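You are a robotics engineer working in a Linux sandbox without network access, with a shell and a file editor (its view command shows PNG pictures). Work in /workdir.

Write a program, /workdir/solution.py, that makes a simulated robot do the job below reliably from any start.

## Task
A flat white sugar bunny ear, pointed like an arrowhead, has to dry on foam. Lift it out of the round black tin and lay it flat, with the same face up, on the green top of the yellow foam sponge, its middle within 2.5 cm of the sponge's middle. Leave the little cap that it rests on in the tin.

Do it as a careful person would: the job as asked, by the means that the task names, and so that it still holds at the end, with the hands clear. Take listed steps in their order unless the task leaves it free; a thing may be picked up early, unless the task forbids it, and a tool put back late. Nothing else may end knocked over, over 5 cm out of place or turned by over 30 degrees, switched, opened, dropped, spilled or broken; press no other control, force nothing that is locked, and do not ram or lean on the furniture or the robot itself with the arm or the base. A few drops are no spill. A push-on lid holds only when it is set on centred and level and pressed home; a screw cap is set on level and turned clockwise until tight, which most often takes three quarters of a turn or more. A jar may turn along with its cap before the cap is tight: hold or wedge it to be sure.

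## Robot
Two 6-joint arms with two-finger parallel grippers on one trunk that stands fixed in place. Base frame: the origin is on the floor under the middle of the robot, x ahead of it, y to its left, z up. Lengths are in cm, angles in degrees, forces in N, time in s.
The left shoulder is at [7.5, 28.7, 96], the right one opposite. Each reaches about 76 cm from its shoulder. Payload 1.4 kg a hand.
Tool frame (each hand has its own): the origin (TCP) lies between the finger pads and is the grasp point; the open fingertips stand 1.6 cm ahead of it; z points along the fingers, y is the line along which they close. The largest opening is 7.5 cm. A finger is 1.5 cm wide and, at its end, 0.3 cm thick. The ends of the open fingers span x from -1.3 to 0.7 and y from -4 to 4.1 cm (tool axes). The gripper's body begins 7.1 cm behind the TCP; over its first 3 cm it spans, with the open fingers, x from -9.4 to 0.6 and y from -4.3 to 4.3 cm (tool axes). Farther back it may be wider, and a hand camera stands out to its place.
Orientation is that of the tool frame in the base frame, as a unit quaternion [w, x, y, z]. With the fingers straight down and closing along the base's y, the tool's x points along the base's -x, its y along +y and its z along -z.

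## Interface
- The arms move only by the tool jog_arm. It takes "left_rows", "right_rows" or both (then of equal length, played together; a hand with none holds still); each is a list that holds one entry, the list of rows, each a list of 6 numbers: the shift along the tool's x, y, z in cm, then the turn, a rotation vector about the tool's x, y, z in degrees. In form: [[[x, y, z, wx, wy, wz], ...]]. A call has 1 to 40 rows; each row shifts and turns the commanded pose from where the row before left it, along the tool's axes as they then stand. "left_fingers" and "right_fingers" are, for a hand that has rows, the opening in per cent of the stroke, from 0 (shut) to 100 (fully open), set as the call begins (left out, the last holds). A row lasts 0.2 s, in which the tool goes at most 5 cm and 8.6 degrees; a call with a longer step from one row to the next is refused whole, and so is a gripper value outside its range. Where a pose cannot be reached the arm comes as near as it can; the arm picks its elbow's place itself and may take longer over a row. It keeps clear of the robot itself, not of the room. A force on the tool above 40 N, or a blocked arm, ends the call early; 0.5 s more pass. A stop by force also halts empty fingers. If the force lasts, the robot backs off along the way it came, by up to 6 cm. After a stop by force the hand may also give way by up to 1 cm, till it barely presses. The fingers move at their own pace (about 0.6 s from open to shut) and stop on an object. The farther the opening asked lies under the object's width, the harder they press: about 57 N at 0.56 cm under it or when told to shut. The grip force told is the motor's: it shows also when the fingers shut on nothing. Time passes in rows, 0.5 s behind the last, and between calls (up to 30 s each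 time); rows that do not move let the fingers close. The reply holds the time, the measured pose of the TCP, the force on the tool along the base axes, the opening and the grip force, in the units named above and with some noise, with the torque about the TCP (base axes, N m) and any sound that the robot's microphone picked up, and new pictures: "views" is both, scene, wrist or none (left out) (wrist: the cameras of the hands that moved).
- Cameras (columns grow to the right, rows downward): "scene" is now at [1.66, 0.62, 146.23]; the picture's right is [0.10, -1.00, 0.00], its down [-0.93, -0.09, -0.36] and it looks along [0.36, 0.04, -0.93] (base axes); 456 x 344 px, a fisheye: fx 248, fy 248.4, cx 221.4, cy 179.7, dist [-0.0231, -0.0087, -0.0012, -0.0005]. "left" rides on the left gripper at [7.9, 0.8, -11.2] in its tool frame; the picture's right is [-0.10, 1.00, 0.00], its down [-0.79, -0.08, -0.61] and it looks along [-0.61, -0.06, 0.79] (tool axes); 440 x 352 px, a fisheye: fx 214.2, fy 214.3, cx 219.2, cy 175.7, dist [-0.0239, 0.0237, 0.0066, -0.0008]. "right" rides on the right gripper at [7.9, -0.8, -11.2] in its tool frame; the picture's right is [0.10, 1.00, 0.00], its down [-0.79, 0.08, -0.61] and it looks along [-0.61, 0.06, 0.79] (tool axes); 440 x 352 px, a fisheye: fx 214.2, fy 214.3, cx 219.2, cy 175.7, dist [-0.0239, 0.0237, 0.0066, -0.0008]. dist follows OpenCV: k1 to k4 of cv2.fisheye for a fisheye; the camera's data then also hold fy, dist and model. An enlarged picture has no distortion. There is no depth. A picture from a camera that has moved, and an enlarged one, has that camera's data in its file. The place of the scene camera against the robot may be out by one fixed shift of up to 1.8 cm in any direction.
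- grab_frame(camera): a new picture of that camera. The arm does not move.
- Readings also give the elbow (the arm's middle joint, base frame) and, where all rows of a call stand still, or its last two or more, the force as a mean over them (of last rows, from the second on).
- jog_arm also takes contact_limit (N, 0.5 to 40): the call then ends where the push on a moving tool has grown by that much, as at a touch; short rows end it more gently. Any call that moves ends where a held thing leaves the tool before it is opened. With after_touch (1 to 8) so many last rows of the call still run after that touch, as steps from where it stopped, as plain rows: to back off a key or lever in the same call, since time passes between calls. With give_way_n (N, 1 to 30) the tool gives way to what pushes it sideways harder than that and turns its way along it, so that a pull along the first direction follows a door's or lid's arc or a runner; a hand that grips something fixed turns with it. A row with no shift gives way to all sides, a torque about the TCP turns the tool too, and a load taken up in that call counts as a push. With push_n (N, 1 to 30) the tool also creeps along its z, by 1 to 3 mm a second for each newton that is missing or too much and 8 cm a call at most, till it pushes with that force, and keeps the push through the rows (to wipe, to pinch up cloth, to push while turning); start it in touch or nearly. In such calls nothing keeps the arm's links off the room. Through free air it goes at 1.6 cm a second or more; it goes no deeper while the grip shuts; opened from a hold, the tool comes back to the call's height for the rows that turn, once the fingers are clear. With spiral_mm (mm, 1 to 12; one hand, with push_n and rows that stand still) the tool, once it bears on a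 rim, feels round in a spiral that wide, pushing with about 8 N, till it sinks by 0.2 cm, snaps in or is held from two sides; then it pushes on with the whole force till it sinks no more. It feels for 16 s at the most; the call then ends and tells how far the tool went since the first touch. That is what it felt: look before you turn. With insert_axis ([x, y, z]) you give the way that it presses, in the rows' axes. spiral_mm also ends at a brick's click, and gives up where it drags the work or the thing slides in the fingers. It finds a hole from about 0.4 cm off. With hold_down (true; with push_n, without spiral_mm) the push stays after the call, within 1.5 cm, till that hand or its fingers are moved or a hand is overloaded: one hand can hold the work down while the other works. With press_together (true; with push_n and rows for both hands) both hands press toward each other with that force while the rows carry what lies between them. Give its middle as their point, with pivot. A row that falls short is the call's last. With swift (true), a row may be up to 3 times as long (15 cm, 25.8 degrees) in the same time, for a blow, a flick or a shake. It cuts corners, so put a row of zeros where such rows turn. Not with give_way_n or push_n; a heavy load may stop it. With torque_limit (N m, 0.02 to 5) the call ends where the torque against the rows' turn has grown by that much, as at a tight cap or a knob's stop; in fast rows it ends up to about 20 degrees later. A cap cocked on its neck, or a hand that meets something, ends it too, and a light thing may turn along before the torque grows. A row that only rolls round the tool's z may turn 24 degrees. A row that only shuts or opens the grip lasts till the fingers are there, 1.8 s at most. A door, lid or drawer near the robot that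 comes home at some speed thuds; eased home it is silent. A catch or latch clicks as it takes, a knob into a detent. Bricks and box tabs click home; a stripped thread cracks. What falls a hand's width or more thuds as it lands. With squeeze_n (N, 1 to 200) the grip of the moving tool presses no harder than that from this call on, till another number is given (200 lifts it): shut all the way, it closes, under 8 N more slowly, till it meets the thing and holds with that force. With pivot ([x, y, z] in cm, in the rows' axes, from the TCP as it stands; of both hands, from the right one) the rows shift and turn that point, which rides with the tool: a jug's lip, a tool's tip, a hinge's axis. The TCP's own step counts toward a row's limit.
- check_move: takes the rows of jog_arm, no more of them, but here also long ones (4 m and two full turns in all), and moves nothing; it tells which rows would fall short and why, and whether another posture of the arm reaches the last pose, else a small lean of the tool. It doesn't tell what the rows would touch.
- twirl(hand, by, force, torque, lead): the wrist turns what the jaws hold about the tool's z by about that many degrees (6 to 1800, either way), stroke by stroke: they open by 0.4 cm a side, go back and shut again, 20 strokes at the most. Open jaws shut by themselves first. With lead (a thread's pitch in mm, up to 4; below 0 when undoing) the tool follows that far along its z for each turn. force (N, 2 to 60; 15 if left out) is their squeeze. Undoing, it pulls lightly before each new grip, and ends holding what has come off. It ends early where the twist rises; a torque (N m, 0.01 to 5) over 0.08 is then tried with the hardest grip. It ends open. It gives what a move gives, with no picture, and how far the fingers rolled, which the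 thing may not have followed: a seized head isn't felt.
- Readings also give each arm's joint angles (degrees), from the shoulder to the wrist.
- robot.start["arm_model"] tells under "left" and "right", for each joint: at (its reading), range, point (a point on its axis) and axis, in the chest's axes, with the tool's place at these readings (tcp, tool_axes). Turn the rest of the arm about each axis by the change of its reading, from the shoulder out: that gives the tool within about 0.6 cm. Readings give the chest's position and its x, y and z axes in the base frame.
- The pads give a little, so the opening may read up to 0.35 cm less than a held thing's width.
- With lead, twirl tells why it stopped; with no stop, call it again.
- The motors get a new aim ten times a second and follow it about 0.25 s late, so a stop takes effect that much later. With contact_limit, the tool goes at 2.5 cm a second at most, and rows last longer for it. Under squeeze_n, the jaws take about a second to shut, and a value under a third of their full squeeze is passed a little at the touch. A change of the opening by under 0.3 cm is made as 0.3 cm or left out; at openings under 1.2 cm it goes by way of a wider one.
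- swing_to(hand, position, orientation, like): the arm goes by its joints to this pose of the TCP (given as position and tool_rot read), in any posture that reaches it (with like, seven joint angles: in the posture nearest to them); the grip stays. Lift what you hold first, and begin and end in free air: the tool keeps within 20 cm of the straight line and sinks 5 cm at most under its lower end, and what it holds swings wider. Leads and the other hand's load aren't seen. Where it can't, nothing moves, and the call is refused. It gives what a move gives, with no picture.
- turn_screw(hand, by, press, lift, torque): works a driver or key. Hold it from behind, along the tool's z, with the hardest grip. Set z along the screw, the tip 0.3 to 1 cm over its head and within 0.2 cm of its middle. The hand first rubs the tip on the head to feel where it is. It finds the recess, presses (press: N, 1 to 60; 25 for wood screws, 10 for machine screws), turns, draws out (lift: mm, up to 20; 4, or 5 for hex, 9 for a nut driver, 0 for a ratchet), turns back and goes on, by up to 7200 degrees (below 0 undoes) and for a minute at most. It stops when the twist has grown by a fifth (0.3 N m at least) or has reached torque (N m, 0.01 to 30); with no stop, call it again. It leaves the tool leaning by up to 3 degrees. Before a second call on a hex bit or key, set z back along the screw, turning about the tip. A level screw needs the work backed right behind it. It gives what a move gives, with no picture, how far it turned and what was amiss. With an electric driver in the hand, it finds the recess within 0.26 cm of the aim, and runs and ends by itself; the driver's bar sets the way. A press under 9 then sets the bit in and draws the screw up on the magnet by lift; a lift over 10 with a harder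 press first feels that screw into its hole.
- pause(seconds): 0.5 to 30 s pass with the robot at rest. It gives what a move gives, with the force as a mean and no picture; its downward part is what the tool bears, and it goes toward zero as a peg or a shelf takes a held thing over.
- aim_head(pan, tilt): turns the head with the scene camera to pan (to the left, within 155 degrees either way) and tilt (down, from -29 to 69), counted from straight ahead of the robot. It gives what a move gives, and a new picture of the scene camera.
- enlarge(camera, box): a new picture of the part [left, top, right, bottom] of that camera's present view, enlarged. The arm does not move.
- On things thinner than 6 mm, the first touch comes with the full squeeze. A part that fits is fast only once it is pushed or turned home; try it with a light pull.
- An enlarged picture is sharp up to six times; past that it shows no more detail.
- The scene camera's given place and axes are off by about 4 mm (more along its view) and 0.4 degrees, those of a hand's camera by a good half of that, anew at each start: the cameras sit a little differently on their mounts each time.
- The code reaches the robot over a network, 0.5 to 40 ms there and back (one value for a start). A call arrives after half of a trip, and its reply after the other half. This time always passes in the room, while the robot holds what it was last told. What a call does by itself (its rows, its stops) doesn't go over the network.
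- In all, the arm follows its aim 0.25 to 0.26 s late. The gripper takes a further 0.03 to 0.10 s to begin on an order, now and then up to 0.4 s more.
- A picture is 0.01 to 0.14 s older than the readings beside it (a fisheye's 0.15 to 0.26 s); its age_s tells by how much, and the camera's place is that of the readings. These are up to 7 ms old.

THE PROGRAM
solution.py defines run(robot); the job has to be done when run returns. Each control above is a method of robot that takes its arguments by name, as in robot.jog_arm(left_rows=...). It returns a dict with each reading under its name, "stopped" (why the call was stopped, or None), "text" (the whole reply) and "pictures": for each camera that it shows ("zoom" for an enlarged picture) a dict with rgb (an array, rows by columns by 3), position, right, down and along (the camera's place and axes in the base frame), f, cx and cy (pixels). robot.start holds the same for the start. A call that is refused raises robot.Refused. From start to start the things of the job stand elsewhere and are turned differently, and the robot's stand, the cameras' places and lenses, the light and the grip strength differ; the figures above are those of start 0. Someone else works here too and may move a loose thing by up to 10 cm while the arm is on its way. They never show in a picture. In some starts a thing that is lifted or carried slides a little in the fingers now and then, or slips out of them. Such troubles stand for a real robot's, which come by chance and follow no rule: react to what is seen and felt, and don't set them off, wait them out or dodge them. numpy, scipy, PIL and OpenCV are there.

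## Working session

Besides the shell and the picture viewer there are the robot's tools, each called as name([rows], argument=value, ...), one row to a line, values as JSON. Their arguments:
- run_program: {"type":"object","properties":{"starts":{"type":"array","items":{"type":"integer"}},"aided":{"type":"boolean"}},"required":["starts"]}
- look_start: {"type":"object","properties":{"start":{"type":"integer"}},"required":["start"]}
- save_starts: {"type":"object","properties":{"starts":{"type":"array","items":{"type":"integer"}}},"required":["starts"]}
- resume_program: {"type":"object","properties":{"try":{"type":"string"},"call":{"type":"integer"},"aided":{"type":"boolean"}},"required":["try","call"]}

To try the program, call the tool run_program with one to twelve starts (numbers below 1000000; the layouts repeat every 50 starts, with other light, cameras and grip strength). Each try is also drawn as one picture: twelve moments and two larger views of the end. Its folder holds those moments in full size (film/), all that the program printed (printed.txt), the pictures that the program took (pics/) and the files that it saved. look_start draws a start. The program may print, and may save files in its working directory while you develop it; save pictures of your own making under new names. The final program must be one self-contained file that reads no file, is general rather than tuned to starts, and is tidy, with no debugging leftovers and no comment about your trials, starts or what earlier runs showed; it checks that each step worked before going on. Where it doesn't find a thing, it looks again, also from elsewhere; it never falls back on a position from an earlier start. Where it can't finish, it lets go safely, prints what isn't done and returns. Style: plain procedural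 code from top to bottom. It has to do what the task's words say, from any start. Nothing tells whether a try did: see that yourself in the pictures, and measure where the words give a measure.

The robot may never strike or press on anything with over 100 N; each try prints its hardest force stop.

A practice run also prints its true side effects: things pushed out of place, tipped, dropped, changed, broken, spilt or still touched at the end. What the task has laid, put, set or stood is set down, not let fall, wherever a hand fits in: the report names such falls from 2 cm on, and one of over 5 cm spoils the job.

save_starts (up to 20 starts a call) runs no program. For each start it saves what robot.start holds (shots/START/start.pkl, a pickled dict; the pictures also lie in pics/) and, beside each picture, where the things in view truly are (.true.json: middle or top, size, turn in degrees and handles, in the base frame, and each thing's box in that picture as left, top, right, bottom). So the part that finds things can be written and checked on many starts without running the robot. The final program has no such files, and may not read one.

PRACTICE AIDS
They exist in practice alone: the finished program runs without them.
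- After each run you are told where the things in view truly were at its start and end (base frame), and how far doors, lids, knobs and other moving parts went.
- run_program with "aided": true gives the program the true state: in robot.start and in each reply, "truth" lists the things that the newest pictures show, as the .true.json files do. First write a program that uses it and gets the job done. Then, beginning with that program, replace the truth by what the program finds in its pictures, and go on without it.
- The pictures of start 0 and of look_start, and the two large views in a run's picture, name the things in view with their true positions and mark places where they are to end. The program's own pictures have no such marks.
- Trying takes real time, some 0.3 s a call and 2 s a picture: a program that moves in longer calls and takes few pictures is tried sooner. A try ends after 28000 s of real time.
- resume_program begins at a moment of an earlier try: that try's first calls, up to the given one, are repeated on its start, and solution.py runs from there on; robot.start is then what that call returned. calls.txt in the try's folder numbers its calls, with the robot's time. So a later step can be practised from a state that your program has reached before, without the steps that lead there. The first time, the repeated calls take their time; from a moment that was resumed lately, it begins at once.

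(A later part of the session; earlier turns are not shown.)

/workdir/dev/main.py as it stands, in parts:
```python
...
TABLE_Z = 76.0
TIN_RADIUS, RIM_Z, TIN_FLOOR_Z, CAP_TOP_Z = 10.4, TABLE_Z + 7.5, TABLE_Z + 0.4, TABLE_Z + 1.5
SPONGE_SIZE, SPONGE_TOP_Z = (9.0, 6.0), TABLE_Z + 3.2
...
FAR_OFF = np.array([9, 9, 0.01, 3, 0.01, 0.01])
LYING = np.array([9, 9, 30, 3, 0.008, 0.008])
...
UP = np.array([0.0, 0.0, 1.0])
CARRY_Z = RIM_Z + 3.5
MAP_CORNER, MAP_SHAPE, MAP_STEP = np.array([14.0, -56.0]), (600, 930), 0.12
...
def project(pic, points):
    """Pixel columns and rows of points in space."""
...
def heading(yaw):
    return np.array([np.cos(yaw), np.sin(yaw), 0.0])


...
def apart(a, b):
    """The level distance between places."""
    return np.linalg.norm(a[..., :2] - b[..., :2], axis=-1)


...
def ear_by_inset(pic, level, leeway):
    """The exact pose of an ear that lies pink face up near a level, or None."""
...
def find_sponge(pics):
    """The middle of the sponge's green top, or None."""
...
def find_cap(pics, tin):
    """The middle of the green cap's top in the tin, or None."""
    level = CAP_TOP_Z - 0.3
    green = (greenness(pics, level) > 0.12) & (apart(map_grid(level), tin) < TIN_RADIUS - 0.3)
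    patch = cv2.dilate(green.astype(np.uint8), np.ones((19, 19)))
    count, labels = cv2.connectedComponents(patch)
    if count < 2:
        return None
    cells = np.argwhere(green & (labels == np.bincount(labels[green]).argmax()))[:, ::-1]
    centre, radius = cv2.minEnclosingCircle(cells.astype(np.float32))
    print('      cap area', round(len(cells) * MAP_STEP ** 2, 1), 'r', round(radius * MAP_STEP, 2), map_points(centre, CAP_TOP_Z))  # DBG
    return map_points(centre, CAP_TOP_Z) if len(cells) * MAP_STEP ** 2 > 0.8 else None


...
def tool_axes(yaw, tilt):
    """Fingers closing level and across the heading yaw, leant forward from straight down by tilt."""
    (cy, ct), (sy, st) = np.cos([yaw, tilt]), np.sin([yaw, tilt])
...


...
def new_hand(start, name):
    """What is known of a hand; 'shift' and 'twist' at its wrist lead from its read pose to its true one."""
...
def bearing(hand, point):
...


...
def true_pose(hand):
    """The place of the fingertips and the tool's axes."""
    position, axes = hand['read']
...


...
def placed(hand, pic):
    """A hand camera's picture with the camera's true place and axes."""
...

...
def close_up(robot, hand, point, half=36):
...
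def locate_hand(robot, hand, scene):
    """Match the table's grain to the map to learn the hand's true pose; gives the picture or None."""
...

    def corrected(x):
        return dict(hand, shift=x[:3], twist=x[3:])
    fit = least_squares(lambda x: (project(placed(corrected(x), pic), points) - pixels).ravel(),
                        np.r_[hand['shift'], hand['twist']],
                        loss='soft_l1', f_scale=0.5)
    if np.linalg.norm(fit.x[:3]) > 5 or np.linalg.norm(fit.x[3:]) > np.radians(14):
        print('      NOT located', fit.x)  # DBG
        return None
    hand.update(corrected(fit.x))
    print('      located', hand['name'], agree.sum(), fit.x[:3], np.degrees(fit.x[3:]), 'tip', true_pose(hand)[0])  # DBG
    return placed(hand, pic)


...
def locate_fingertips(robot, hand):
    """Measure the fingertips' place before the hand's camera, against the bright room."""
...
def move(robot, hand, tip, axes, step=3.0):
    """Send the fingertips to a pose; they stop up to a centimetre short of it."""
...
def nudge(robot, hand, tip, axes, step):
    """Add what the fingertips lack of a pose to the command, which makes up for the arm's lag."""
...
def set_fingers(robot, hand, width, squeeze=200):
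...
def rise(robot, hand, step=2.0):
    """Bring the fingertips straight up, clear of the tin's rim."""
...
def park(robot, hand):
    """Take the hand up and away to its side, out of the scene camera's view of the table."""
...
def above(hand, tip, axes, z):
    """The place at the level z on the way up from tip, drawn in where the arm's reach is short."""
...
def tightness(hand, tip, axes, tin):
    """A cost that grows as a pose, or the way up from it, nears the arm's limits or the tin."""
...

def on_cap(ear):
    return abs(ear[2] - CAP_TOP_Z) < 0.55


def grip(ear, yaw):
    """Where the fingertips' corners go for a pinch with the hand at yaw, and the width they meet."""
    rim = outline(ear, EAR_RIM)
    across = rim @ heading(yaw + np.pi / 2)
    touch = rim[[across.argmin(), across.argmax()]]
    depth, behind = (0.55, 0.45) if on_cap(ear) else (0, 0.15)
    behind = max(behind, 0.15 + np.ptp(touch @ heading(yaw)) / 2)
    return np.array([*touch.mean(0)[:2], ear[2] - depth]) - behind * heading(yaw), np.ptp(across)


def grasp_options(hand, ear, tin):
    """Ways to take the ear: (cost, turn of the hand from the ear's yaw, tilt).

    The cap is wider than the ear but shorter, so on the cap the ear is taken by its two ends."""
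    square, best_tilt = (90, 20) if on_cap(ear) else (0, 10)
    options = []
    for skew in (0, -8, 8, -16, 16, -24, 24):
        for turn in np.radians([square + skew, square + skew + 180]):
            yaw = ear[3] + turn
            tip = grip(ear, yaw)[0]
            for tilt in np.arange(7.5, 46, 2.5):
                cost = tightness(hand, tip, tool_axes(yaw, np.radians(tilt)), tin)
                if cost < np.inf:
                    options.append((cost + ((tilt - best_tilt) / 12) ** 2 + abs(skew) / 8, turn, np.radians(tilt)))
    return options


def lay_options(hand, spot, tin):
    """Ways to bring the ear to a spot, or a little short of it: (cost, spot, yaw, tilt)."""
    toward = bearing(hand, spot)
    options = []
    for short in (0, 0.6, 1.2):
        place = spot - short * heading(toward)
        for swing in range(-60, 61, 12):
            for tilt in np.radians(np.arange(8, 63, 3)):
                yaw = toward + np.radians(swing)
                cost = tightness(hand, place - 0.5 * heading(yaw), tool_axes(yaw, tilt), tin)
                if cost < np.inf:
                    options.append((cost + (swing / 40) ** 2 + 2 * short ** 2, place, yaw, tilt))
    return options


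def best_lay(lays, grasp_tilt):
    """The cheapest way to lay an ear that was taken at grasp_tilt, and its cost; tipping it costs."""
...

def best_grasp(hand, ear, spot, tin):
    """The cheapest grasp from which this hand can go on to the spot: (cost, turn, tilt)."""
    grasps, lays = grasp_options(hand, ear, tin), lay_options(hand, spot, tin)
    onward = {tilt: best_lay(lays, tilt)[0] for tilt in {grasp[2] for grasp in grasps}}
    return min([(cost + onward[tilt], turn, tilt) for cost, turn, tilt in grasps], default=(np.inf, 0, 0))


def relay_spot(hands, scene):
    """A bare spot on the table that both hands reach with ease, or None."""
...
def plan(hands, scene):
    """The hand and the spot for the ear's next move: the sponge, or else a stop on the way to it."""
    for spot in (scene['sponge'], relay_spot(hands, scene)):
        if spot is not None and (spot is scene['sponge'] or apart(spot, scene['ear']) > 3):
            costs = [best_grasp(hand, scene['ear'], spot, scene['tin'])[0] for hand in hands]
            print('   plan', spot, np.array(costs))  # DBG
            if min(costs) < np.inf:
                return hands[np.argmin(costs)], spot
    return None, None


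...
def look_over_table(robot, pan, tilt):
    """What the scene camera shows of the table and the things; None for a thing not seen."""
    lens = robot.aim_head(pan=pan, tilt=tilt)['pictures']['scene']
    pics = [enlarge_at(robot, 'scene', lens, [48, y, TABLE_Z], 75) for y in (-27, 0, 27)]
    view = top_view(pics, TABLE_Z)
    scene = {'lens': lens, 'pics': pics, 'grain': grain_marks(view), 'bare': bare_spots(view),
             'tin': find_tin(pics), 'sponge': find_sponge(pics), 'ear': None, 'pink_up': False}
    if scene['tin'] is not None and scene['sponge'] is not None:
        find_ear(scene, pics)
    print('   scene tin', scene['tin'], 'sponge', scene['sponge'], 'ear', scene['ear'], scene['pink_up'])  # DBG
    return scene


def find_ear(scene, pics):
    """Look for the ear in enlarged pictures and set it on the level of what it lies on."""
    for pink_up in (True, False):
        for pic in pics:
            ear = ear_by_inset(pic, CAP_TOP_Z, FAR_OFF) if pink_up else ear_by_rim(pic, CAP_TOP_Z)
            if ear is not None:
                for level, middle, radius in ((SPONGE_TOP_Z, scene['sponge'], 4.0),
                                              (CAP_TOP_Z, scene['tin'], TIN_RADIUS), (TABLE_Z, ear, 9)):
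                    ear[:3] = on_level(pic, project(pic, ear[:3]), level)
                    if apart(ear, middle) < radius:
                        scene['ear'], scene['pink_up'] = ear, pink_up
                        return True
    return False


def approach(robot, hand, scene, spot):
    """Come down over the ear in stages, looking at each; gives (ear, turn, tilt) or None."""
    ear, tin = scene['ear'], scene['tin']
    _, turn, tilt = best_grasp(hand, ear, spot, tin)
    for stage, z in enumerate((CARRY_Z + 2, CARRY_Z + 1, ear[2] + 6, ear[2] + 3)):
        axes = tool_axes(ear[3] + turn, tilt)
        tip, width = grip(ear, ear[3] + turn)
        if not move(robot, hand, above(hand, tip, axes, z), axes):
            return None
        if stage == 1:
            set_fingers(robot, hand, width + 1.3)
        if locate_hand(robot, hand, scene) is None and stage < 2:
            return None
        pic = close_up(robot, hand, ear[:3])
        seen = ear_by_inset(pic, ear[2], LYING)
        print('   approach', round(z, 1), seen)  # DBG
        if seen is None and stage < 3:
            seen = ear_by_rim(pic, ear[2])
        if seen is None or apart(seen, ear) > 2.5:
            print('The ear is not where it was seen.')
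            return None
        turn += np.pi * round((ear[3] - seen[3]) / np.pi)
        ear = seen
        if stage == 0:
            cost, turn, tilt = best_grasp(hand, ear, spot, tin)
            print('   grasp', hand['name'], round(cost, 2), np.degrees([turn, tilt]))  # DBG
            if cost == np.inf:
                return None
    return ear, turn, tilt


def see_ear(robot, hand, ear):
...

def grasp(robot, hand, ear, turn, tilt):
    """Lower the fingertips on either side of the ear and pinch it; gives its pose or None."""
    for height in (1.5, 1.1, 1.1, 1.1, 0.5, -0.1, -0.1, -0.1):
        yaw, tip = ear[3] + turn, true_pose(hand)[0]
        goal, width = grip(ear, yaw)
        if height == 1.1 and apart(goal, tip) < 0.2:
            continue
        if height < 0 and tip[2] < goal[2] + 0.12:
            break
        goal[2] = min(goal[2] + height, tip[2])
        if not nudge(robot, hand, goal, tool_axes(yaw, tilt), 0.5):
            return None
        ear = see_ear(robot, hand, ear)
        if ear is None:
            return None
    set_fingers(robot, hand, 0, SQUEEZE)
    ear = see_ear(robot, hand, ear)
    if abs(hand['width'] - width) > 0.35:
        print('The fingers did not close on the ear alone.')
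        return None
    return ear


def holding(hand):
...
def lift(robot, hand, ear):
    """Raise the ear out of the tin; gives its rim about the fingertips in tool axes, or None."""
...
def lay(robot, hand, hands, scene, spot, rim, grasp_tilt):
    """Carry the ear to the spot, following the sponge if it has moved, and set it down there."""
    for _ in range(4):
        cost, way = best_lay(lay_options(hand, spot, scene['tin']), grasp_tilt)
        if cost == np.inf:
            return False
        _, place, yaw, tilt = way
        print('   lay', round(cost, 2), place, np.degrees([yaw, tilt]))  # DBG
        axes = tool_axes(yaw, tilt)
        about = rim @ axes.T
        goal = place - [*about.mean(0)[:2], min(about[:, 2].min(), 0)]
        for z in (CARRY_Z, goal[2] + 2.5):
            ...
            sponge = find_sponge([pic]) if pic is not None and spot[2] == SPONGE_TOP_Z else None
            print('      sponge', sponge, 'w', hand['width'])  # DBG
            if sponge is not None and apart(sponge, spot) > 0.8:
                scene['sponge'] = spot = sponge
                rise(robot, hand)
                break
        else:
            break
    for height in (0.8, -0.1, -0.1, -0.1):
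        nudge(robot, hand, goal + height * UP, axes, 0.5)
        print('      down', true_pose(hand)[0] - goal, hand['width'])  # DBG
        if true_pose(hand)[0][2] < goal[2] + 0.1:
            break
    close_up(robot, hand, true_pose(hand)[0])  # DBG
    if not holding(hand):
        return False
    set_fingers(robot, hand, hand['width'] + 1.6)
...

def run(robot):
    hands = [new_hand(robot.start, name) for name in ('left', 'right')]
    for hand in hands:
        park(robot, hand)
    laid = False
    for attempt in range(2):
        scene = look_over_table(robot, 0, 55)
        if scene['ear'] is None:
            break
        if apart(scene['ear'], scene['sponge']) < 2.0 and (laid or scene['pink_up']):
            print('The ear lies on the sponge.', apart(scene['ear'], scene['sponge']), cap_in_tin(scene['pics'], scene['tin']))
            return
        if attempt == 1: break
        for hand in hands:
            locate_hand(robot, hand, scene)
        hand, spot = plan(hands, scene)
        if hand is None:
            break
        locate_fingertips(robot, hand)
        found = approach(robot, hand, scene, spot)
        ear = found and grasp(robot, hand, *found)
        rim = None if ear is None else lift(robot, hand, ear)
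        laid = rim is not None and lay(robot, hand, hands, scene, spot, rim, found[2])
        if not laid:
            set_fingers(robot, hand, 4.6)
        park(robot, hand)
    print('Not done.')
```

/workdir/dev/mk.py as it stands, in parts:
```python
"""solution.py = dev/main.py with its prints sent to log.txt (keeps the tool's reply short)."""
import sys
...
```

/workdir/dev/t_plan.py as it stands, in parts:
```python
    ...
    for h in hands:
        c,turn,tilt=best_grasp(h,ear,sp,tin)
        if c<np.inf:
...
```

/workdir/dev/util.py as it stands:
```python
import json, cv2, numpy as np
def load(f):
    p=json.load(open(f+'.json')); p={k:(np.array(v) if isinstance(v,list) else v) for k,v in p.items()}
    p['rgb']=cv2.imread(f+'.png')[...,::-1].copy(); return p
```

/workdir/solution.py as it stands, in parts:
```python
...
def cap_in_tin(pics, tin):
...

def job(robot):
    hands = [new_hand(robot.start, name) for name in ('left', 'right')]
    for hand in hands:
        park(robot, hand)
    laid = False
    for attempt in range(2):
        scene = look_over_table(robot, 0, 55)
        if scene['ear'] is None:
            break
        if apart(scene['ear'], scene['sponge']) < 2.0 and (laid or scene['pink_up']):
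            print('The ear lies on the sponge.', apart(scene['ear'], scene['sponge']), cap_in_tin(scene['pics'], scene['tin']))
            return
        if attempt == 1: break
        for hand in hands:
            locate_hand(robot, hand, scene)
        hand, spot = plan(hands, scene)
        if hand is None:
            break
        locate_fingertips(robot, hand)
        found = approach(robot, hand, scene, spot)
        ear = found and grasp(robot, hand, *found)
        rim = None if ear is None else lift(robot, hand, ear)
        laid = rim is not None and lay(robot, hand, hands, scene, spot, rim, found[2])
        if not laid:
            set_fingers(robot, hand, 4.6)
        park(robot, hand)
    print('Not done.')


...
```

```bash
cd /workdir; python - <<'E'
s=open('dev/main.py').read()
s=s.replace("if len(cells) * MAP_STEP ** 2 > 0.8 else None","if len(cells) * MAP_STEP ** 2 > 3 else None")
s=s.replace('''def on_cap(ear):
    return abs(ear[2] - CAP_TOP_Z) < 0.55


def grip(ear, yaw):''','''def grip(ear, yaw, on_cap):''')
s=s.replace("if on_cap(ear) else (0, 0.15)","if on_cap else (0, 0.15)")
s=s.replace('''def grasp_options(hand, ear, tin):''','''def grasp_options(hand, ear, scene):''')
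s=s.replace("(90, 20) if on_cap(ear) else (0, 10)","(90, 20) if scene['on_cap'] else (0, 10)")
s=s.replace("tip = grip(ear, yaw)[0]\n","tip = grip(ear, yaw, scene['on_cap'])[0]\n")
s=s.replace("cost = tightness(hand, tip, tool_axes(yaw, np.radians(tilt)), tin)","cost = tightness(hand, tip, tool_axes(yaw, np.radians(tilt)), scene['tin'])")
s=s.replace("def best_grasp(hand, ear, spot, tin):","def best_grasp(hand, ear, spot, scene):")
s=s.replace("grasp_options(hand, ear, tin), lay_options(hand, spot, tin)","grasp_options(hand, ear, scene), lay_options(hand, spot, scene['tin'])")
s=s.replace("best_grasp(hand, scene['ear'], spot, scene['tin'])","best_grasp(hand, scene['ear'], spot, scene)")
s=s.replace("""        find_ear(scene, pics)
    print(""","""        scene['cap'] = find_cap(pics, scene['tin'])
        find_ear(scene, pics)
    print(""")
s=s.replace("'ear': None, 'pink_up': False}","'cap': None, 'ear': None, 'pink_up': False}")
s=s.replace("""                for level, middle, radius in ((SPONGE_TOP_Z, scene['sponge'], 4.0),
                                              (CAP_TOP_Z, scene['tin'], TIN_RADIUS), (TABLE_Z, ear, 9)):
""","""                in_tin = CAP_TOP_Z if scene['cap'] is None else TIN_FLOOR_Z
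                for level, middle, radius in ((SPONGE_TOP_Z, scene['sponge'], 4.0),
                                              (in_tin, scene['tin'], TIN_RADIUS), (TABLE_Z, ear, 9)):
""")
s=s.replace("scene['ear'], scene['pink_up'] = ear, pink_up","scene.update(ear=ear, pink_up=pink_up, on_cap=level == CAP_TOP_Z)")
s=s.replace("""    ear, tin = scene['ear'], scene['tin']
    _, turn, tilt = best_grasp(hand, ear, spot, tin)""","""    ear = scene['ear']
    _, turn, tilt = best_grasp(hand, ear, spot, scene)""")
s=s.replace("tip, width = grip(ear, ear[3] + turn)","tip, width = grip(ear, ear[3] + turn, scene['on_cap'])")
s=s.replace("if locate_hand(robot, hand, scene) is None and stage < 2:\n            return None","if stage < 2:\n            locate_hand(robot, hand, scene)")
s=s.replace("""        seen = ear_by_inset(pic, ear[2], LYING)
        print('   approach'""","""        seen = ear_by_inset(pic, ear[2], FAR_OFF if stage < 2 else LYING)
        print('   approach'""")
s=s.replace("cost, turn, tilt = best_grasp(hand, ear, spot, tin)","cost, turn, tilt = best_grasp(hand, ear, spot, scene)")
s=s.replace("def grasp(robot, hand, ear, turn, tilt):","def grasp(robot, hand, on_cap, ear, turn, tilt):").replace("goal, width = grip(ear, yaw)","goal, width = grip(ear, yaw, on_cap)")
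s=s.replace("grasp(robot, hand, *found)","grasp(robot, hand, scene['on_cap'], *found)")
s=s.replace("cap_in_tin(scene['pics'], scene['tin'])","scene['cap']")
a=s.index("    for _ in range(4):\n        cost, way = best_lay"); b=s.index("    for height in (0.8, -0.1")
s=s[:a]+'''    height = None
    for _ in range(10):
        cost, way = best_lay(lay_options(hand, spot, scene['tin']), grasp_tilt)
        if cost == np.inf:
            return False
        _, place, yaw, tilt = way
        print('   lay', round(cost, 2), place, np.degrees([yaw, tilt]))  # DBG
        axes = tool_axes(yaw, tilt)
        about = rim @ axes.T
        goal = place - [*about.mean(0)[:2], min(about[:, 2].min(), 0)]
        move(robot, hand, above(hand, goal, axes, CARRY_Z if height is None else goal[2] + height), axes, 2.0)
        if not holding(hand):
            return False
        pic = locate_hand(robot, hand, scene)
        sponge = find_sponge([pic]) if pic is not None and spot[2] == SPONGE_TOP_Z else None
        print('      sponge', sponge, 'w', hand['width'])  # DBG
        if sponge is not None and apart(sponge, spot) > 0.8:
            scene['sponge'] = spot = sponge
            height = None
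            rise(robot, hand)
        elif height is None:
            height = 2.5
        else:
            break
'''+s[b:]
open('dev/main.py','w').write(s)
E
sed -i 's/best_grasp(h,ear,sp,tin)/best_grasp(h,ear,sp,dict(tin=tin,on_cap=True))/' dev/t_plan.py; python dev/t_plan.py | head -8; python dev/mk.py
```

```text
0 - | right cost 4.4 turn 90 tilt 22->41 yaw 48 short 0.0 0.4
1 - | right cost 4.3 turn 90 tilt 22->41 yaw 50 short 0.0 0.4
2 left cost 1.4 turn 270 tilt 20->20 yaw -17 short 0.0 | right cost 2.8 turn 90 tilt 20->32 yaw 55 short 0.0 0.6
3 - | right cost 2.3 turn 90 tilt 20->23 yaw 36 short 0.0 0.4
4 - | right cost 4.1 turn 90 tilt 20->32 yaw 30 short 0.0 0.3
5 - | right cost 7.9 turn 90 tilt 22->50 yaw 50 short 0.0 0.3
6 - | right cost 6.7 turn 90 tilt 22->47 yaw 41 short 0.0 0.3
7 - | right cost 15.0 turn 90 tilt 22->59 yaw 43 short 1.2 0.3
```

run_program(starts=[1,2,3,4,5,6,7,9,10,11,12,26], aided=true)

```text
start 1: the program ran to its end; ended at 59 s after 50 calls; force stops 0; side effects: none; picture: runs/015_start1/film.png
truly, at the start (base frame, cm): sugar bunny ear middle [46.0, -14.2, 77.7], turned 0.0 degrees; sponge middle [47.8, 19.2, 77.6]; cake tin middle [46.0, -14.2, 79.7], turned -90.0 degrees; lid middle [46.0, -14.2, 76.9], turned -90.0 degrees; tub lid middle [66.5, 9.3, 76.4], turned -90.0 degrees; ramekin middle [62.5, -11.7, 78.3], turned -90.0 degrees
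truly, at the end (base frame, cm): sugar bunny ear middle [47.9, 19.1, 79.4], turned -32.0 degrees; sponge middle [47.7, 19.0, 77.6]; cake tin middle [46.0, -14.2, 79.7], turned -90.0 degrees
truly, parts that move: golden syrup bottle flip lid turns from 0 (shut) to 150 (open) degrees: -0 at the start, -0 to -0 on the way, -0 at the end
The ear lies on the sponge. 0.2937499286442695 [ 46.52 -13.34  77.5 ]

start 2: the program ran to its end; ended at 55 s after 48 calls; force stops 0; side effects: none; picture: runs/015_start2/film.png
truly, at the start (base frame, cm): sugar bunny ear middle [38.6, -7.0, 77.7], turned 0.0 degrees; sponge middle [40.8, 19.5, 77.6]; cake tin middle [38.6, -7.0, 79.7], turned -90.0 degrees; lid middle [38.6, -7.0, 76.9], turned -90.0 degrees; tub lid middle [59.1, 16.5, 76.4], turned -90.0 degrees; ramekin middle [55.1, -4.5, 78.3], turned -90.0 degrees; golden syrup bottle flip lid middle [65.6, -10.0, 93.1], turned to -0.0 degrees (shut 0.0, open 150.0)
truly, at the end (base frame, cm): sugar bunny ear middle [40.8, 19.5, 79.4], turned 75.0 degrees; sponge middle [40.8, 19.5, 77.6]
truly, parts that move: golden syrup bottle flip lid turns from 0 (shut) to 150 (open) degrees: -0 at the start, -0 to -0 on the way, -0 at the end
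The ear lies on the sponge. 0.18994986797117927 [36.9  -6.37 77.5 ]

start 3: the program ran to its end; ended at 56 s after 48 calls; force stops 0; side effects: none; picture: runs/015_start3/film.png
truly, at the start (base frame, cm): sugar bunny ear middle [51.0, -16.9, 77.7], turned 0.0 degrees; sponge middle [51.3, 2.6, 77.6]; cake tin middle [51.0, -16.9, 79.7], turned -90.0 degrees
truly, at the end (base frame, cm): sugar bunny ear middle [51.1, 2.5, 79.4], turned -51.0 degrees; sponge middle [51.2, 2.5, 77.6]; cake tin middle [51.0, -16.9, 79.7], turned -90.0 degrees; lid middle [50.4, -16.9, 76.9], turned -91.0 degrees
truly, parts that move: golden syrup bottle flip lid turns from 0 (shut) to 150 (open) degrees: -0 at the start, -0 to -0 on the way, -0 at the end
The ear lies on the sponge. 0.11316761652081875 [ 51.74 -17.78  77.5 ]

start 4: the program ran to its end; ended at 59 s after 51 calls; force stops 0; side effects: none; picture: runs/015_start4/film.png
truly, at the start (base frame, cm): sugar bunny ear middle [56.0, -16.9, 77.7], turned 0.0 degrees; sponge middle [58.5, 0.0, 77.6]; cake tin middle [56.0, -16.9, 79.7], turned -90.0 degrees
truly, at the end (base frame, cm): sugar bunny ear middle [58.7, 0.1, 79.4], turned -61.0 degrees; sponge middle [58.4, -0.1, 77.6]
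truly, parts that move: golden syrup bottle flip lid turns from 0 (shut) to 150 (open) degrees: -0 at the start, -0 to -0 on the way, -0 at the end
The ear lies on the sponge. 0.5701199825005426 [ 55.93 -18.65  77.5 ]

start 5: the program ran to its end; ended at 59 s after 51 calls; force stops 0; side effects: none; picture: runs/015_start5/film.png
truly, at the start (base frame, cm): sugar bunny ear middle [55.5, -12.0, 77.7], turned 0.0 degrees; sponge middle [50.3, 22.9, 77.6]; cake tin middle [55.5, -12.0, 79.7], turned -90.0 degrees
truly, at the end (base frame, cm): sugar bunny ear middle [49.8, 22.3, 79.4], turned -31.0 degrees; sponge middle [49.8, 22.3, 77.6]
truly, parts that move: golden syrup bottle flip lid turns from 0 (shut) to 150 (open) degrees: -0 at the start, -0 to -0 on the way, -0 at the end
The ear lies on the sponge. 0.0831593895580426 [ 55.68 -11.73  77.5 ]

start 6: the program ran to its end; ended at 57 s after 50 calls; force stops 0; side effects: none; picture: runs/015_start6/film.png
truly, at the start (base frame, cm): sugar bunny ear middle [56.0, -14.0, 77.7], turned 0.0 degrees; sponge middle [57.0, 14.3, 77.6]; cake tin middle [56.0, -14.0, 79.7], turned -90.0 degrees
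truly, at the end (base frame, cm): sugar bunny ear middle [56.8, 14.2, 79.4], turned -44.0 degrees; sponge middle [56.8, 14.3, 77.6]
truly, parts that move: golden syrup bottle flip lid turns from 0 (shut) to 150 (open) degrees: -0 at the start, -0 to -0 on the way, -0 at the end
The ear lies on the sponge. 0.13058625989074868 [ 55.53 -14.16  77.5 ]

start 7: the program ran to its end; ended at 58 s after 52 calls; force stops 0; side effects: none; picture: runs/015_start7/film.png
truly, at the start (base frame, cm): sugar bunny ear middle [51.0, -12.9, 77.7], turned 0.0 degrees; sponge middle [59.5, 20.4, 77.6]; cake tin middle [51.0, -12.9, 79.7], turned -90.0 degrees; lid middle [51.0, -12.9, 76.9], turned -90.0 degrees
truly, at the end (base frame, cm): sugar bunny ear middle [42.7, 2.9, 76.2], turned -58.0 degrees; sponge middle [59.5, 20.4, 77.6]
truly, parts that move: golden syrup bottle flip lid turns from 0 (shut) to 150 (open) degrees: -0 at the start, -0 to -0 on the way, -0 at the end
Not done.

start 9: the program ran to its end; ended at 56 s after 51 calls; force stops 0; side effects: none; picture: runs/015_start9/film.png
truly, at the start (base frame, cm): sugar bunny ear middle [46.4, -7.0, 77.7], turned 0.0 degrees; sponge middle [45.7, 27.3, 77.6]; cake tin middle [46.4, -7.0, 79.7], turned -90.0 degrees; lid middle [46.4, -7.0, 76.9], turned -90.0 degrees; tub lid middle [66.9, 16.5, 76.4], turned -90.0 degrees
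truly, at the end (base frame, cm): sugar bunny ear middle [45.6, 27.2, 79.4], turned 89.0 degrees; sponge middle [45.6, 27.3, 77.6]
truly, parts that move: golden syrup bottle flip lid turns from 0 (shut) to 150 (open) degrees: -0 at the start, -0 to -0 on the way, -0 at the end
The ear lies on the sponge. 0.12553913627664975 [45.95 -4.93 77.5 ]

start 10: the program ran to its end; ended at 57 s after 48 calls; force stops 0; side effects: none; picture: runs/015_start10/film.png
truly, at the start (base frame, cm): sugar bunny ear middle [51.0, -12.1, 77.7], turned 0.0 degrees; sponge middle [47.8, 10.8, 77.6]; cake tin middle [51.0, -12.1, 79.7], turned -90.0 degrees
truly, at the end (base frame, cm): sugar bunny ear middle [47.8, 10.9, 79.4], turned -41.0 degrees; sponge middle [47.6, 10.8, 77.6]
truly, parts that move: golden syrup bottle flip lid turns from 0 (shut) to 150 (open) degrees: -0 at the start, -0 to -0 on the way, -0 at the end
The ear lies on the sponge. 0.30817880281566407 [ 49.49 -11.21  77.5 ]

start 11: the program ran to its end; ended at 58 s after 48 calls; force stops 0; side effects: none; picture: runs/015_start11/film.png
truly, at the start (base frame, cm): sugar bunny ear middle [41.8, -7.0, 77.7], turned 0.0 degrees; sponge middle [50.9, 24.8, 77.6]; cake tin middle [41.8, -7.0, 79.7], turned -90.0 degrees; lid middle [41.8, -7.0, 76.9], turned -90.0 degrees; tub lid middle [62.3, 16.5, 76.4], turned -90.0 degrees; ramekin middle [58.3, -4.5, 78.3], turned -90.0 degrees; golden syrup bottle flip lid middle [68.8, -10.0, 93.1], turned to -0.0 degrees (shut 0.0, open 150.0)
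truly, at the end (base frame, cm): sugar bunny ear middle [50.7, 24.6, 79.4], turned 82.0 degrees; sponge middle [50.8, 24.8, 77.6]
truly, parts that move: golden syrup bottle flip lid turns from 0 (shut) to 150 (open) degrees: -0 at the start, -0 to -0 on the way, -0 at the end
The ear lies on the sponge. 0.08392393511908386 [41.56 -7.71 77.5 ]

start 12: the program ran to its end; ended at 62 s after 56 calls; force stops 0; side effects: none; picture: runs/015_start12/film.png
truly, at the start (base frame, cm): sugar bunny ear middle [50.4, -12.0, 77.7], turned 0.0 degrees; sponge middle [51.9, 22.1, 77.6]; cake tin middle [50.4, -12.0, 79.7], turned -90.0 degrees; lid middle [50.4, -12.0, 76.9], turned -90.0 degrees
truly, at the end (base frame, cm): sugar bunny ear middle [51.8, 22.3, 79.4], turned -29.0 degrees; sponge middle [51.9, 22.1, 77.6]
truly, parts that move: golden syrup bottle flip lid turns from 0 (shut) to 150 (open) degrees: -0 at the start, -0 to -0 on the way, -0 at the end
The ear lies on the sponge. 0.3025558127059544 [ 48.8  -12.01  77.5 ]

start 26: the program ran to its end; ended at 24 s after 21 calls; force stops 0; side effects: none; picture: runs/015_start26/film.png
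truly, at the start (base frame, cm): sugar bunny ear middle [56.0, -8.8, 77.7], turned 0.0 degrees; sponge middle [60.7, 9.9, 77.6]; cake tin middle [56.0, -8.8, 79.7], turned -90.0 degrees
truly, at the end (base frame, cm): sponge middle [60.7, 9.9, 77.6]
truly, parts that move: golden syrup bottle flip lid turns from 0 (shut) to 150 (open) degrees: -0 at the start, -0 to -0 on the way, -0 at the end
Not done.
```

```bash
cd /workdir; cut -c1-200 runs/015_start26/log.txt; for s in 1 5 12; do echo == $s; grep -E 'located|lay|down|plan|grasp' runs/015_start$s/log.txt | cut -c1-150; done; grep plan runs/015_start7/log.txt
```

```text
      tin score 0.54 0.19
      cap area 0.7 r 0.95 [55.22 -8.18 77.5 ]
   scene tin [55.88 -8.96 83.5 ] sponge [60.55  9.58 79.2 ] ear [56.09 -8.92 77.5   6.29 -0.    0.  ] True
      located left 72 [-0.13  0.02  0.15] [-0.79 -1.73 -0.24] tip [ 26.84  46.44 100.03]
      located right 86 [-1.48 -0.46  0.33] [-1.46 -5.8  -0.56] tip [ 27.55 -47.41 100.4 ]
   plan [60.55  9.58 79.2 ] [  inf 14.61]
      tips right 0 68 [ 0.58 -0.02  1.53]
      located right 61 [-1.52  0.02  1.15] [-0.7  -6.73 -1.54] tip [ 52.76 -10.5   90.41]
   approach 89.0 [57.7  -7.63 77.5   6.18  0.12  0.1 ]
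   grasp right inf [0. 0.]
      tin score 0.55 0.22
      cap area 0.7 r 0.94 [55.16 -8.18 77.5 ]
   scene tin [55.88 -8.96 83.5 ] sponge [60.56  9.52 79.2 ] ear [56.1  -9.   77.5   6.31 -0.    0.  ] True
Not done.
== 1
      located left 506 [1.6  1.16 0.37] [ 0.51  3.51 -3.02] tip [ 27.34  46.1  100.49]
      located right 434 [-1.38  1.05  0.44] [ 0.79 -6.6  -4.32] tip [ 27.36 -46.77 100.55]
   plan [48.97 20.18 79.2 ] [ inf 5.75]
      located right 129 [-1.27  1.39  0.49] [ 2.41 -5.95 -5.69] tip [ 47.41 -14.31  89.23]
   grasp right 5.15 [90.  22.5]
      located right 73 [-1.23  1.47  0.54] [ 2.55 -5.87 -5.77] tip [ 47.26 -14.05  87.5 ]
   lay 3.72 [48.97 20.18 79.2 ] [49.42 44.  ]
      located right 559 [-1.65  1.9   0.48] [ 2.31 -5.96 -4.16] tip [46.75 18.72 87.45]
   lay 3.71 [48.97 20.18 79.2 ] [49.42 44.  ]
      located right 380 [-1.84  1.97  0.45] [ 2.23 -5.91 -4.31] tip [47.8  19.66 81.98]
      down [ 0.03 -0.3   0.8 ] 3.38
      down [0.34 0.2  0.56] 3.38
      down [0.23 0.27 0.1 ] 3.38
      down [0.24 0.17 0.1 ] 3.38
== 5
      located left 180 [0.79 0.56 0.55] [1.07 0.53 2.59] tip [ 27.48  46.13 100.57]
      located right 107 [-0.58 -0.67  0.35] [-2.91 -2.88  0.8 ] tip [ 27.78 -46.44 100.35]
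   plan [50.94 23.2  79.2 ] [  inf 11.65]
      located right 79 [-0.18 -0.88  0.45] [-2.23 -2.68  0.7 ] tip [ 52.71 -14.47  89.4 ]
   grasp right 10.57 [82.  22.5]
      located right 104 [-0.16 -0.77  0.43] [-2.12 -2.59  0.58] tip [ 52.86 -13.61  88.41]
   lay 7.17 [50.55 22.74 79.2 ] [49.81 53.  ]
      located right 225 [ 0.08 -0.56  0.34] [-1.73 -2.37  1.06] tip [49.53 20.92 87.14]
   lay 6.72 [50.94 23.2  79.2 ] [49.81 53.  ]
      located right 209 [ 0.09 -0.51  0.3 ] [-1.57 -2.29  1.05] tip [50.43 22.17 81.84]
      down [0.21 0.25 1.12] 3.36
      down [0.11 0.19 0.28] 3.36
      down [0.12 0.13 0.1 ] 3.36
== 12
      located left 199 [-2.4   1.07  0.35] [ 2.18 -1.78  1.05] tip [ 25.37  46.92 100.25]
      located right 36 [-0.44 -0.27  0.31] [-0.37  3.   -0.5 ] tip [ 25.92 -45.68 100.27]
   plan [50.57 22.35 79.2 ] [ inf 7.15]
      NOT located 68 18
   grasp right 7.34 [90.  22.5]
      NOT located 59 13
   lay 5.93 [50.57 22.35 79.2 ] [49.58 50.  ]
      located right 132 [ 0.22 -0.17 -0.32] [-0.02  3.59 -1.01] tip [49.72 20.32 86.95]
   lay 5.36 [50.57 22.35 79.2 ] [49.58 50.  ]
      located right 139 [ 0.23 -0.23 -0.38] [ 0.22  3.63 -0.95] tip [50.1  21.24 82.07]
      down [0.12 0.31 1.23] 3.35
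      down [-0.03  0.14  0.14] 3.35
      down [0.05 0.19 0.15] 3.35
      down [0.12 0.13 0.09] 3.35
   plan [59.79 19.26 79.2 ] [inf inf]
   plan [42.8  1.6 76. ] [ inf 2.58]
```

```bash
cd /workdir; python - <<'E'
s=open('dev/main.py').read()
s=s.replace('''    def corrected(x):
        return dict(hand, shift=x[:3], twist=x[3:])
    fit = least_squares(lambda x: (project(placed(corrected(x), pic), points) - pixels).ravel(),
                        np.r_[hand['shift'], hand['twist']],
                        loss='soft_l1', f_scale=0.5)
''','''    known = np.r_[hand['shift'], hand['twist']]
    leeway = np.repeat([0.5, 0.025], 3) * (0.7 if known.any() else 5)

    def misses(x):
        gaps = project(placed(dict(hand, shift=x[:3], twist=x[3:]), pic), points) - pixels
        return np.r_[gaps.ravel(), (x - known) / leeway]
    fit = least_squares(misses, known, loss='soft_l1', f_scale=0.5)
''')
s=s.replace("hand.update(corrected(fit.x))","hand.update(shift=fit.x[:3], twist=fit.x[3:])")
s=s.replace("seen = ear_by_inset(pic, ear[2], FAR_OFF if stage < 2 else LYING)","seen = ear_by_inset(pic, ear[2], LYING)")
s=s.replace("for short in (0, 0.6, 1.2):","for short in (0, 0.8, 1.6):")
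open('dev/main.py','w').write(s)
e=s[:s.index('def run(robot):')]+'''def run(robot):
    hands = [new_hand(robot.start, name) for name in ('left', 'right')]
    for hand in hands:
        park(robot, hand)
    scene = look_over_table(robot, 0, 55)
    for hand in hands:
        locate_hand(robot, hand, scene)
    hand = hands[1]
    spot = relay_spot(hands, scene)
    locate_fingertips(robot, hand)
    found = approach(robot, hand, scene, spot)
    ear = found and grasp(robot, hand, True, *found)
    rim = lift(robot, hand, ear)
    lay(robot, hand, hands, scene, spot, rim, found[2])
    ear = see_ear(robot, hand, np.r_[spot, 0, 0, 0])
    yaw0 = bearing(hand, spot)
    global grip
    grip0 = grip
    for turn, tilt, behind, nxt in [(90, 10, .15, 90), (90, 20, .15, 90), (90, 30, .15, 90), (90, 10, .4, 90), (90, 20, .4, 0), (0, 10, .15, 0), (0, 20, .15, 0), (0, 30, .15, 0), (0, 10, .4, 0), (0, 20, .4, 0),  (0, 20, -0.1, 90), (90, 20, -0.1, 180), (180, 10, .15, 180), (180, 20, .15, 180), (180, 20, .4, 180)]:
        def grip(ear, yaw, on_cap):
            g, w = grip0(ear, yaw, False)
            return g - (behind - 0.15) * heading(yaw), w
        turn, tilt = np.radians([turn, tilt])
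        tip, ax = true_pose(hand)
        move(robot, hand, tip + 3 * UP, ax)
        for h in (4, 3):
            g, w = grip(ear, ear[3] + turn, False)
            move(robot, hand, g + h * UP, tool_axes(ear[3] + turn, tilt))
            locate_hand(robot, hand, scene)
            e = ear_by_inset(close_up(robot, hand, ear[:3], 60), ear[2], LYING)
            if e is None:
                print('Lost'); return
            ear = e
        set_fingers(robot, hand, w + 1.3)
        got = grasp(robot, hand, False, ear, turn, tilt)
        w0 = hand['width']
        tip, ax = true_pose(hand)
        m = (ear[:3] - tip) @ ax if got is None else (got[:3] - tip) @ ax
        rel = (tip - (ear if got is None else got)[:3])
        nudge(robot, hand, tip + 3.2 * UP, ax, 0.7)
        w1 = hand['width']
        if holding(hand):
            move(robot, hand, tip + 2 * UP + [2, 0, 0], ax, 1.5)
            move(robot, hand, tip + 2 * UP, ax, 1.5)
        t2, a2 = true_pose(hand)
        e = ear_by_inset(close_up(robot, hand, t2), t2[2], np.array([9, 9, 30, 3, .3, .3]))
        print('T', np.degrees([turn, tilt]), behind, 'rel', round(rel @ heading(ear[3] + turn), 2), round(rel[2], 2), 'w', w0, w1, hand['width'], *([] if e is None else [(e[:3] - t2) @ a2 - m, np.degrees(e[4:]).round(0)]))
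        if holding(hand):
            newyaw = ear[3] + turn
            want = yaw0 - np.radians(nxt) + turn
            d = (want - newyaw + np.pi) % (2 * np.pi) - np.pi
            if abs((want - yaw0 + np.pi) % (2 * np.pi) - np.pi) < 1.7:
                newyaw += d
            ax = tool_axes(newyaw, tilt)
            move(robot, hand, np.array([*spot[:2], tip[2] + 2]), ax, 2)
            for _ in range(2):
                nudge(robot, hand, np.array([*spot[:2], tip[2] - 0.1]), ax, 0.5)
            ear = np.r_[true_pose(hand)[0] + ax @ m, newyaw - turn, 0, 0]
        set_fingers(robot, hand, w + 1.6)
        e = ear_by_inset(close_up(robot, hand, ear[:3], 70), ear[2], LYING)
        if e is None:
            print('Lost'); return
        ear = e
'''
open('dev/exp.py','w').write(e)
E
python dev/mk.py dev/exp.py
```

```text
(no output)
```

run_program(starts=[7,2,10], aided=true)

```text
start 7: the program ran to its end; ended at 105 s after 105 calls; force stops 0; side effects: none; picture: runs/016_start7/film.png
truly, at the start (base frame, cm): sugar bunny ear middle [51.0, -12.9, 77.7], turned 0.0 degrees; sponge middle [59.5, 20.4, 77.6]; cake tin middle [51.0, -12.9, 79.7], turned -90.0 degrees; lid middle [51.0, -12.9, 76.9], turned -90.0 degrees
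truly, at the end (base frame, cm): sugar bunny ear middle [42.4, 2.6, 76.2], turned -49.0 degrees; sponge middle [59.5, 20.4, 77.6]; cake tin middle [51.0, -12.9, 79.7], turned -90.0 degrees; ramekin middle [67.5, -10.4, 78.3], turned -90.0 degrees; tub lid middle [71.5, 10.6, 76.4], turned -90.0 degrees; golden syrup bottle middle [78.0, -15.9, 84.3], turned -70.0 degrees; golden syrup bottle flip lid middle [78.0, -15.9, 93.1], turned to -0.0 degrees (shut 0.0, open 150.0)
truly, parts that move: golden syrup bottle flip lid turns from 0 (shut) to 150 (open) degrees: -0 at the start, -0 to -0 on the way, -0 at the end
T [90. 10.] 0.15 rel -0.07 0.11 w 3.38 3.38 3.38 [ 0.03  0.02 -0.03] [ 1. -1.]
T [90. 20.] 0.15 rel -0.04 0.12 w 3.38 3.38 3.38 [ 0.03  0.05 -0.02] [ 0. -1.]
Lost

start 2: the program ran to its end; ended at 88 s after 84 calls; force stops 0; side effects: none; picture: runs/016_start2/film.png
truly, at the start (base frame, cm): sugar bunny ear middle [38.6, -7.0, 77.7], turned 0.0 degrees; sponge middle [40.8, 19.5, 77.6]; cake tin middle [38.6, -7.0, 79.7], turned -90.0 degrees; lid middle [38.6, -7.0, 76.9], turned -90.0 degrees; tub lid middle [59.1, 16.5, 76.4], turned -90.0 degrees; ramekin middle [55.1, -4.5, 78.3], turned -90.0 degrees; golden syrup bottle flip lid middle [65.6, -10.0, 93.1], turned to -0.0 degrees (shut 0.0, open 150.0)
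truly, at the end (base frame, cm): sugar bunny ear middle [44.4, 8.8, 76.2], turned -62.0 degrees; sponge middle [40.8, 19.5, 77.6]; cake tin middle [37.5, -9.0, 79.8], turned -88.0 degrees; lid middle [37.2, -8.9, 77.0], turned -90.0 degrees; ramekin middle [55.1, -4.5, 78.3], turned -90.0 degrees; tub lid middle [59.1, 16.5, 76.4], turned -90.0 degrees; golden syrup bottle middle [65.6, -10.0, 84.3], turned -70.0 degrees; golden syrup bottle flip lid middle [65.6, -10.0, 93.1], turned to -0.0 degrees (shut 0.0, open 150.0); frosting tub middle [72.0, 27.2, 80.6], turned -90.0 degrees; plain cupcake in a yellow case middle [66.7, -25.1, 80.2]
truly, parts that move: golden syrup bottle flip lid turns from 0 (shut) to 150 (open) degrees: -0 at the start, -0 to -0 on the way, -0 at the end
The right hand stopped early: out of reach
The right hand stopped early: out of reach
T [90. 10.] 0.15 rel -1.25 3.47 w 4.71 4.68 4.71
The right hand stopped early: out of reach
The right hand stopped early: out of reach
The right hand stopped early: out of reach
The right hand stopped early: out of reach
The right hand stopped early: out of reach
The right hand stopped early: out of reach
The right hand stopped early: out of reach
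The right hand stopped early: out of reach
T [90. 20.] 0.15 rel -1.45 2.64 w 4.81 4.81 4.81
Lost

start 10: the program ran to its end; ended at 55 s after 46 calls; force stops 0; side effects: none; picture: runs/016_start10/film.png
truly, at the start (base frame, cm): sugar bunny ear middle [51.0, -12.1, 77.7], turned 0.0 degrees; sponge middle [47.8, 10.8, 77.6]; cake tin middle [51.0, -12.1, 79.7], turned -90.0 degrees
truly, at the end (base frame, cm): sugar bunny ear middle [59.0, 3.1, 76.2], turned -82.0 degrees; sponge middle [47.8, 10.8, 77.6]; ramekin middle [67.5, -9.6, 78.3], turned -90.0 degrees; cake tin middle [51.0, -12.1, 79.7], turned -90.0 degrees; tub lid middle [71.5, 11.4, 76.4], turned -90.0 degrees; golden syrup bottle middle [78.0, -15.1, 84.3], turned -70.0 degrees; golden syrup bottle flip lid middle [78.0, -15.1, 93.1], turned to -0.0 degrees (shut 0.0, open 150.0); frosting tub middle [84.4, 22.1, 80.6], turned -90.0 degrees; plain cupcake in a yellow case middle [79.1, -30.2, 80.2]; sprinkle jar middle [100.0, 5.0, 81.2], turned -90.0 degrees; jar cap middle [100.0, 5.0, 86.1], turned -90.0 degrees; plastic spoon middle [99.0, -7.5, 76.6], turned 6.0 degrees
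truly, parts that move: golden syrup bottle flip lid turns from 0 (shut) to 150 (open) degrees: -0 at the start, -0 to -0 on the way, -0 at the end
Crash , line 797, in job
    g, w = grip(ear, ear[3] + turn, False)
                     ~~~^^^
TypeError: 'NoneType' object is not subscriptable
```

```bash
cd /workdir; python dev/mont.py dev/a.png 4 0.6 $(ls runs/016_start7/pics/*zoom.png | tail -6) $(ls runs/016_start10/pics/*zoom.png | tail -2); tail -8 runs/016_start7/log.txt | cut -c1-200; tail -22 runs/016_start10/log.txt | head -10| cut -c1-200
```

```text
      see [42.88  1.61 75.97  5.42  0.   -0.  ] w 4.79 tip-ear [-0.13 -0.06  1.07] roll 0.0
      see [42.87  1.58 76.02  5.42  0.   -0.  ] w 4.79 tip-ear [-0.26 -0.2   0.26] roll -0.0
      see [42.9   1.62 75.99  5.42  0.   -0.  ] w 4.79 tip-ear [-0.07 -0.05  0.13] roll -0.1
      see [42.88  1.6  75.99  5.42  0.   -0.  ] w 4.79 tip-ear [-0.06 -0.04  0.12] roll -0.1
      see [42.81  1.7  75.99  5.42  0.   -0.  ] w 3.38 tip-ear [-0.04 -0.02  0.12] roll 0.2
T [90. 20.] 0.15 rel -0.04 0.12 w 3.38 3.38 3.38 [ 0.03  0.05 -0.02] [ 0. -1.]
      located right 136 [ 0.48 -1.65 -0.12] [-0.15  0.28 -1.13] tip [42.62  1.3  79.37]
Lost
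      located right 134 [-0.44  0.48 -0.63] [ 0.17 -0.31 -1.21] tip [57.02  2.9  78.79]
      sponge None w 3.39
      down [0.24 0.22 1.05] 3.39
      down [0.28 0.18 0.34] 3.39
      down [0.22 0.07 0.11] 3.39
      down [ 0.19 -0.05  0.09] 3.39
      see None w 5.0
      see None w 5.0
Crash , line 797, in job
    g, w = grip(ear, ear[3] + turn, False)
```

View /workdir/dev/a.png

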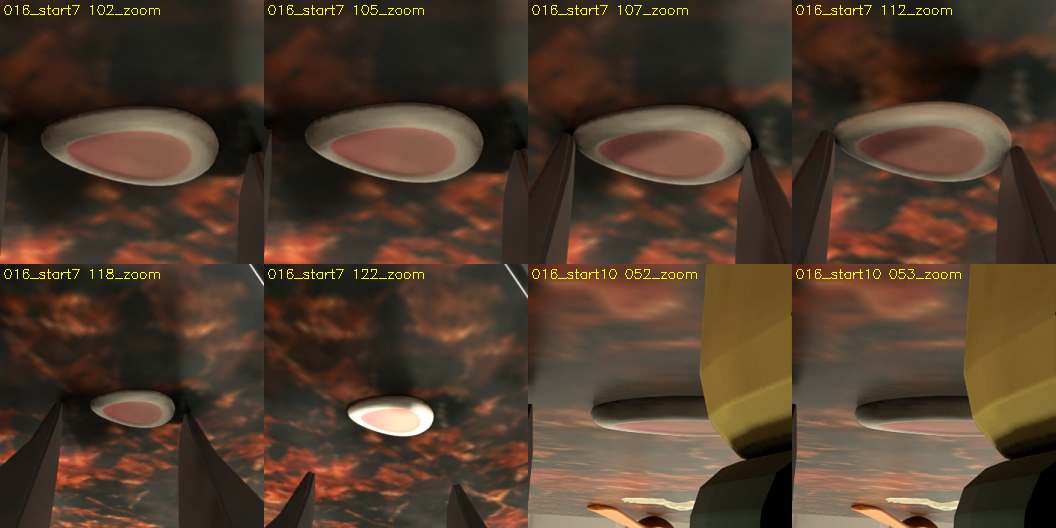

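```bash
cd /workdir; cat > dev/mk.py <<'E'
"""solution.py = a dev program with its prints sent to log.txt and its close-ups kept for tests."""
import sys
s=open(sys.argv[1] if len(sys.argv)>1 else 'dev/main.py').read()
s=s.replace('def run(robot):','def job(robot):')
s+='''

def run(robot):
    import builtins, traceback, pickle
    out, shots = [], []
    def log(*a):
        line = ' '.join(str(x) for x in a)
        out.append(line)
        if line[:1].isupper():
            builtins.print(line[:150])
    plain = close_up
    def kept(robot, hand, point, *a, **k):
        pic = plain(robot, hand, point, *a, **k)
        shots.append(dict(pic, rgb=cv2.imencode('.png', pic['rgb'])[1], point=np.array(point), tip=true_pose(hand), width=hand['width'], line=len(out)))
        return pic
    globals().update(print=log, close_up=kept)
    try:
        job(robot)
    except Exception:
        log('Crash', traceback.format_exc()[-140:])
        out.append(traceback.format_exc())
    open('log.txt', 'w').write('\\n'.join(out) + '\\n')
    pickle.dump(shots, open('shots.pkl', 'wb'))
'''
open('solution.py','w').write(s)
E
cat >> dev/util.py <<'E'
import pickle
def shots(d):
    L=pickle.load(open(d+'/shots.pkl','rb'))
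    for p in L: p['rgb']=cv2.imdecode(p['rgb'],1)
    return L
E
python dev/mk.py
```

```text
(no output)
```

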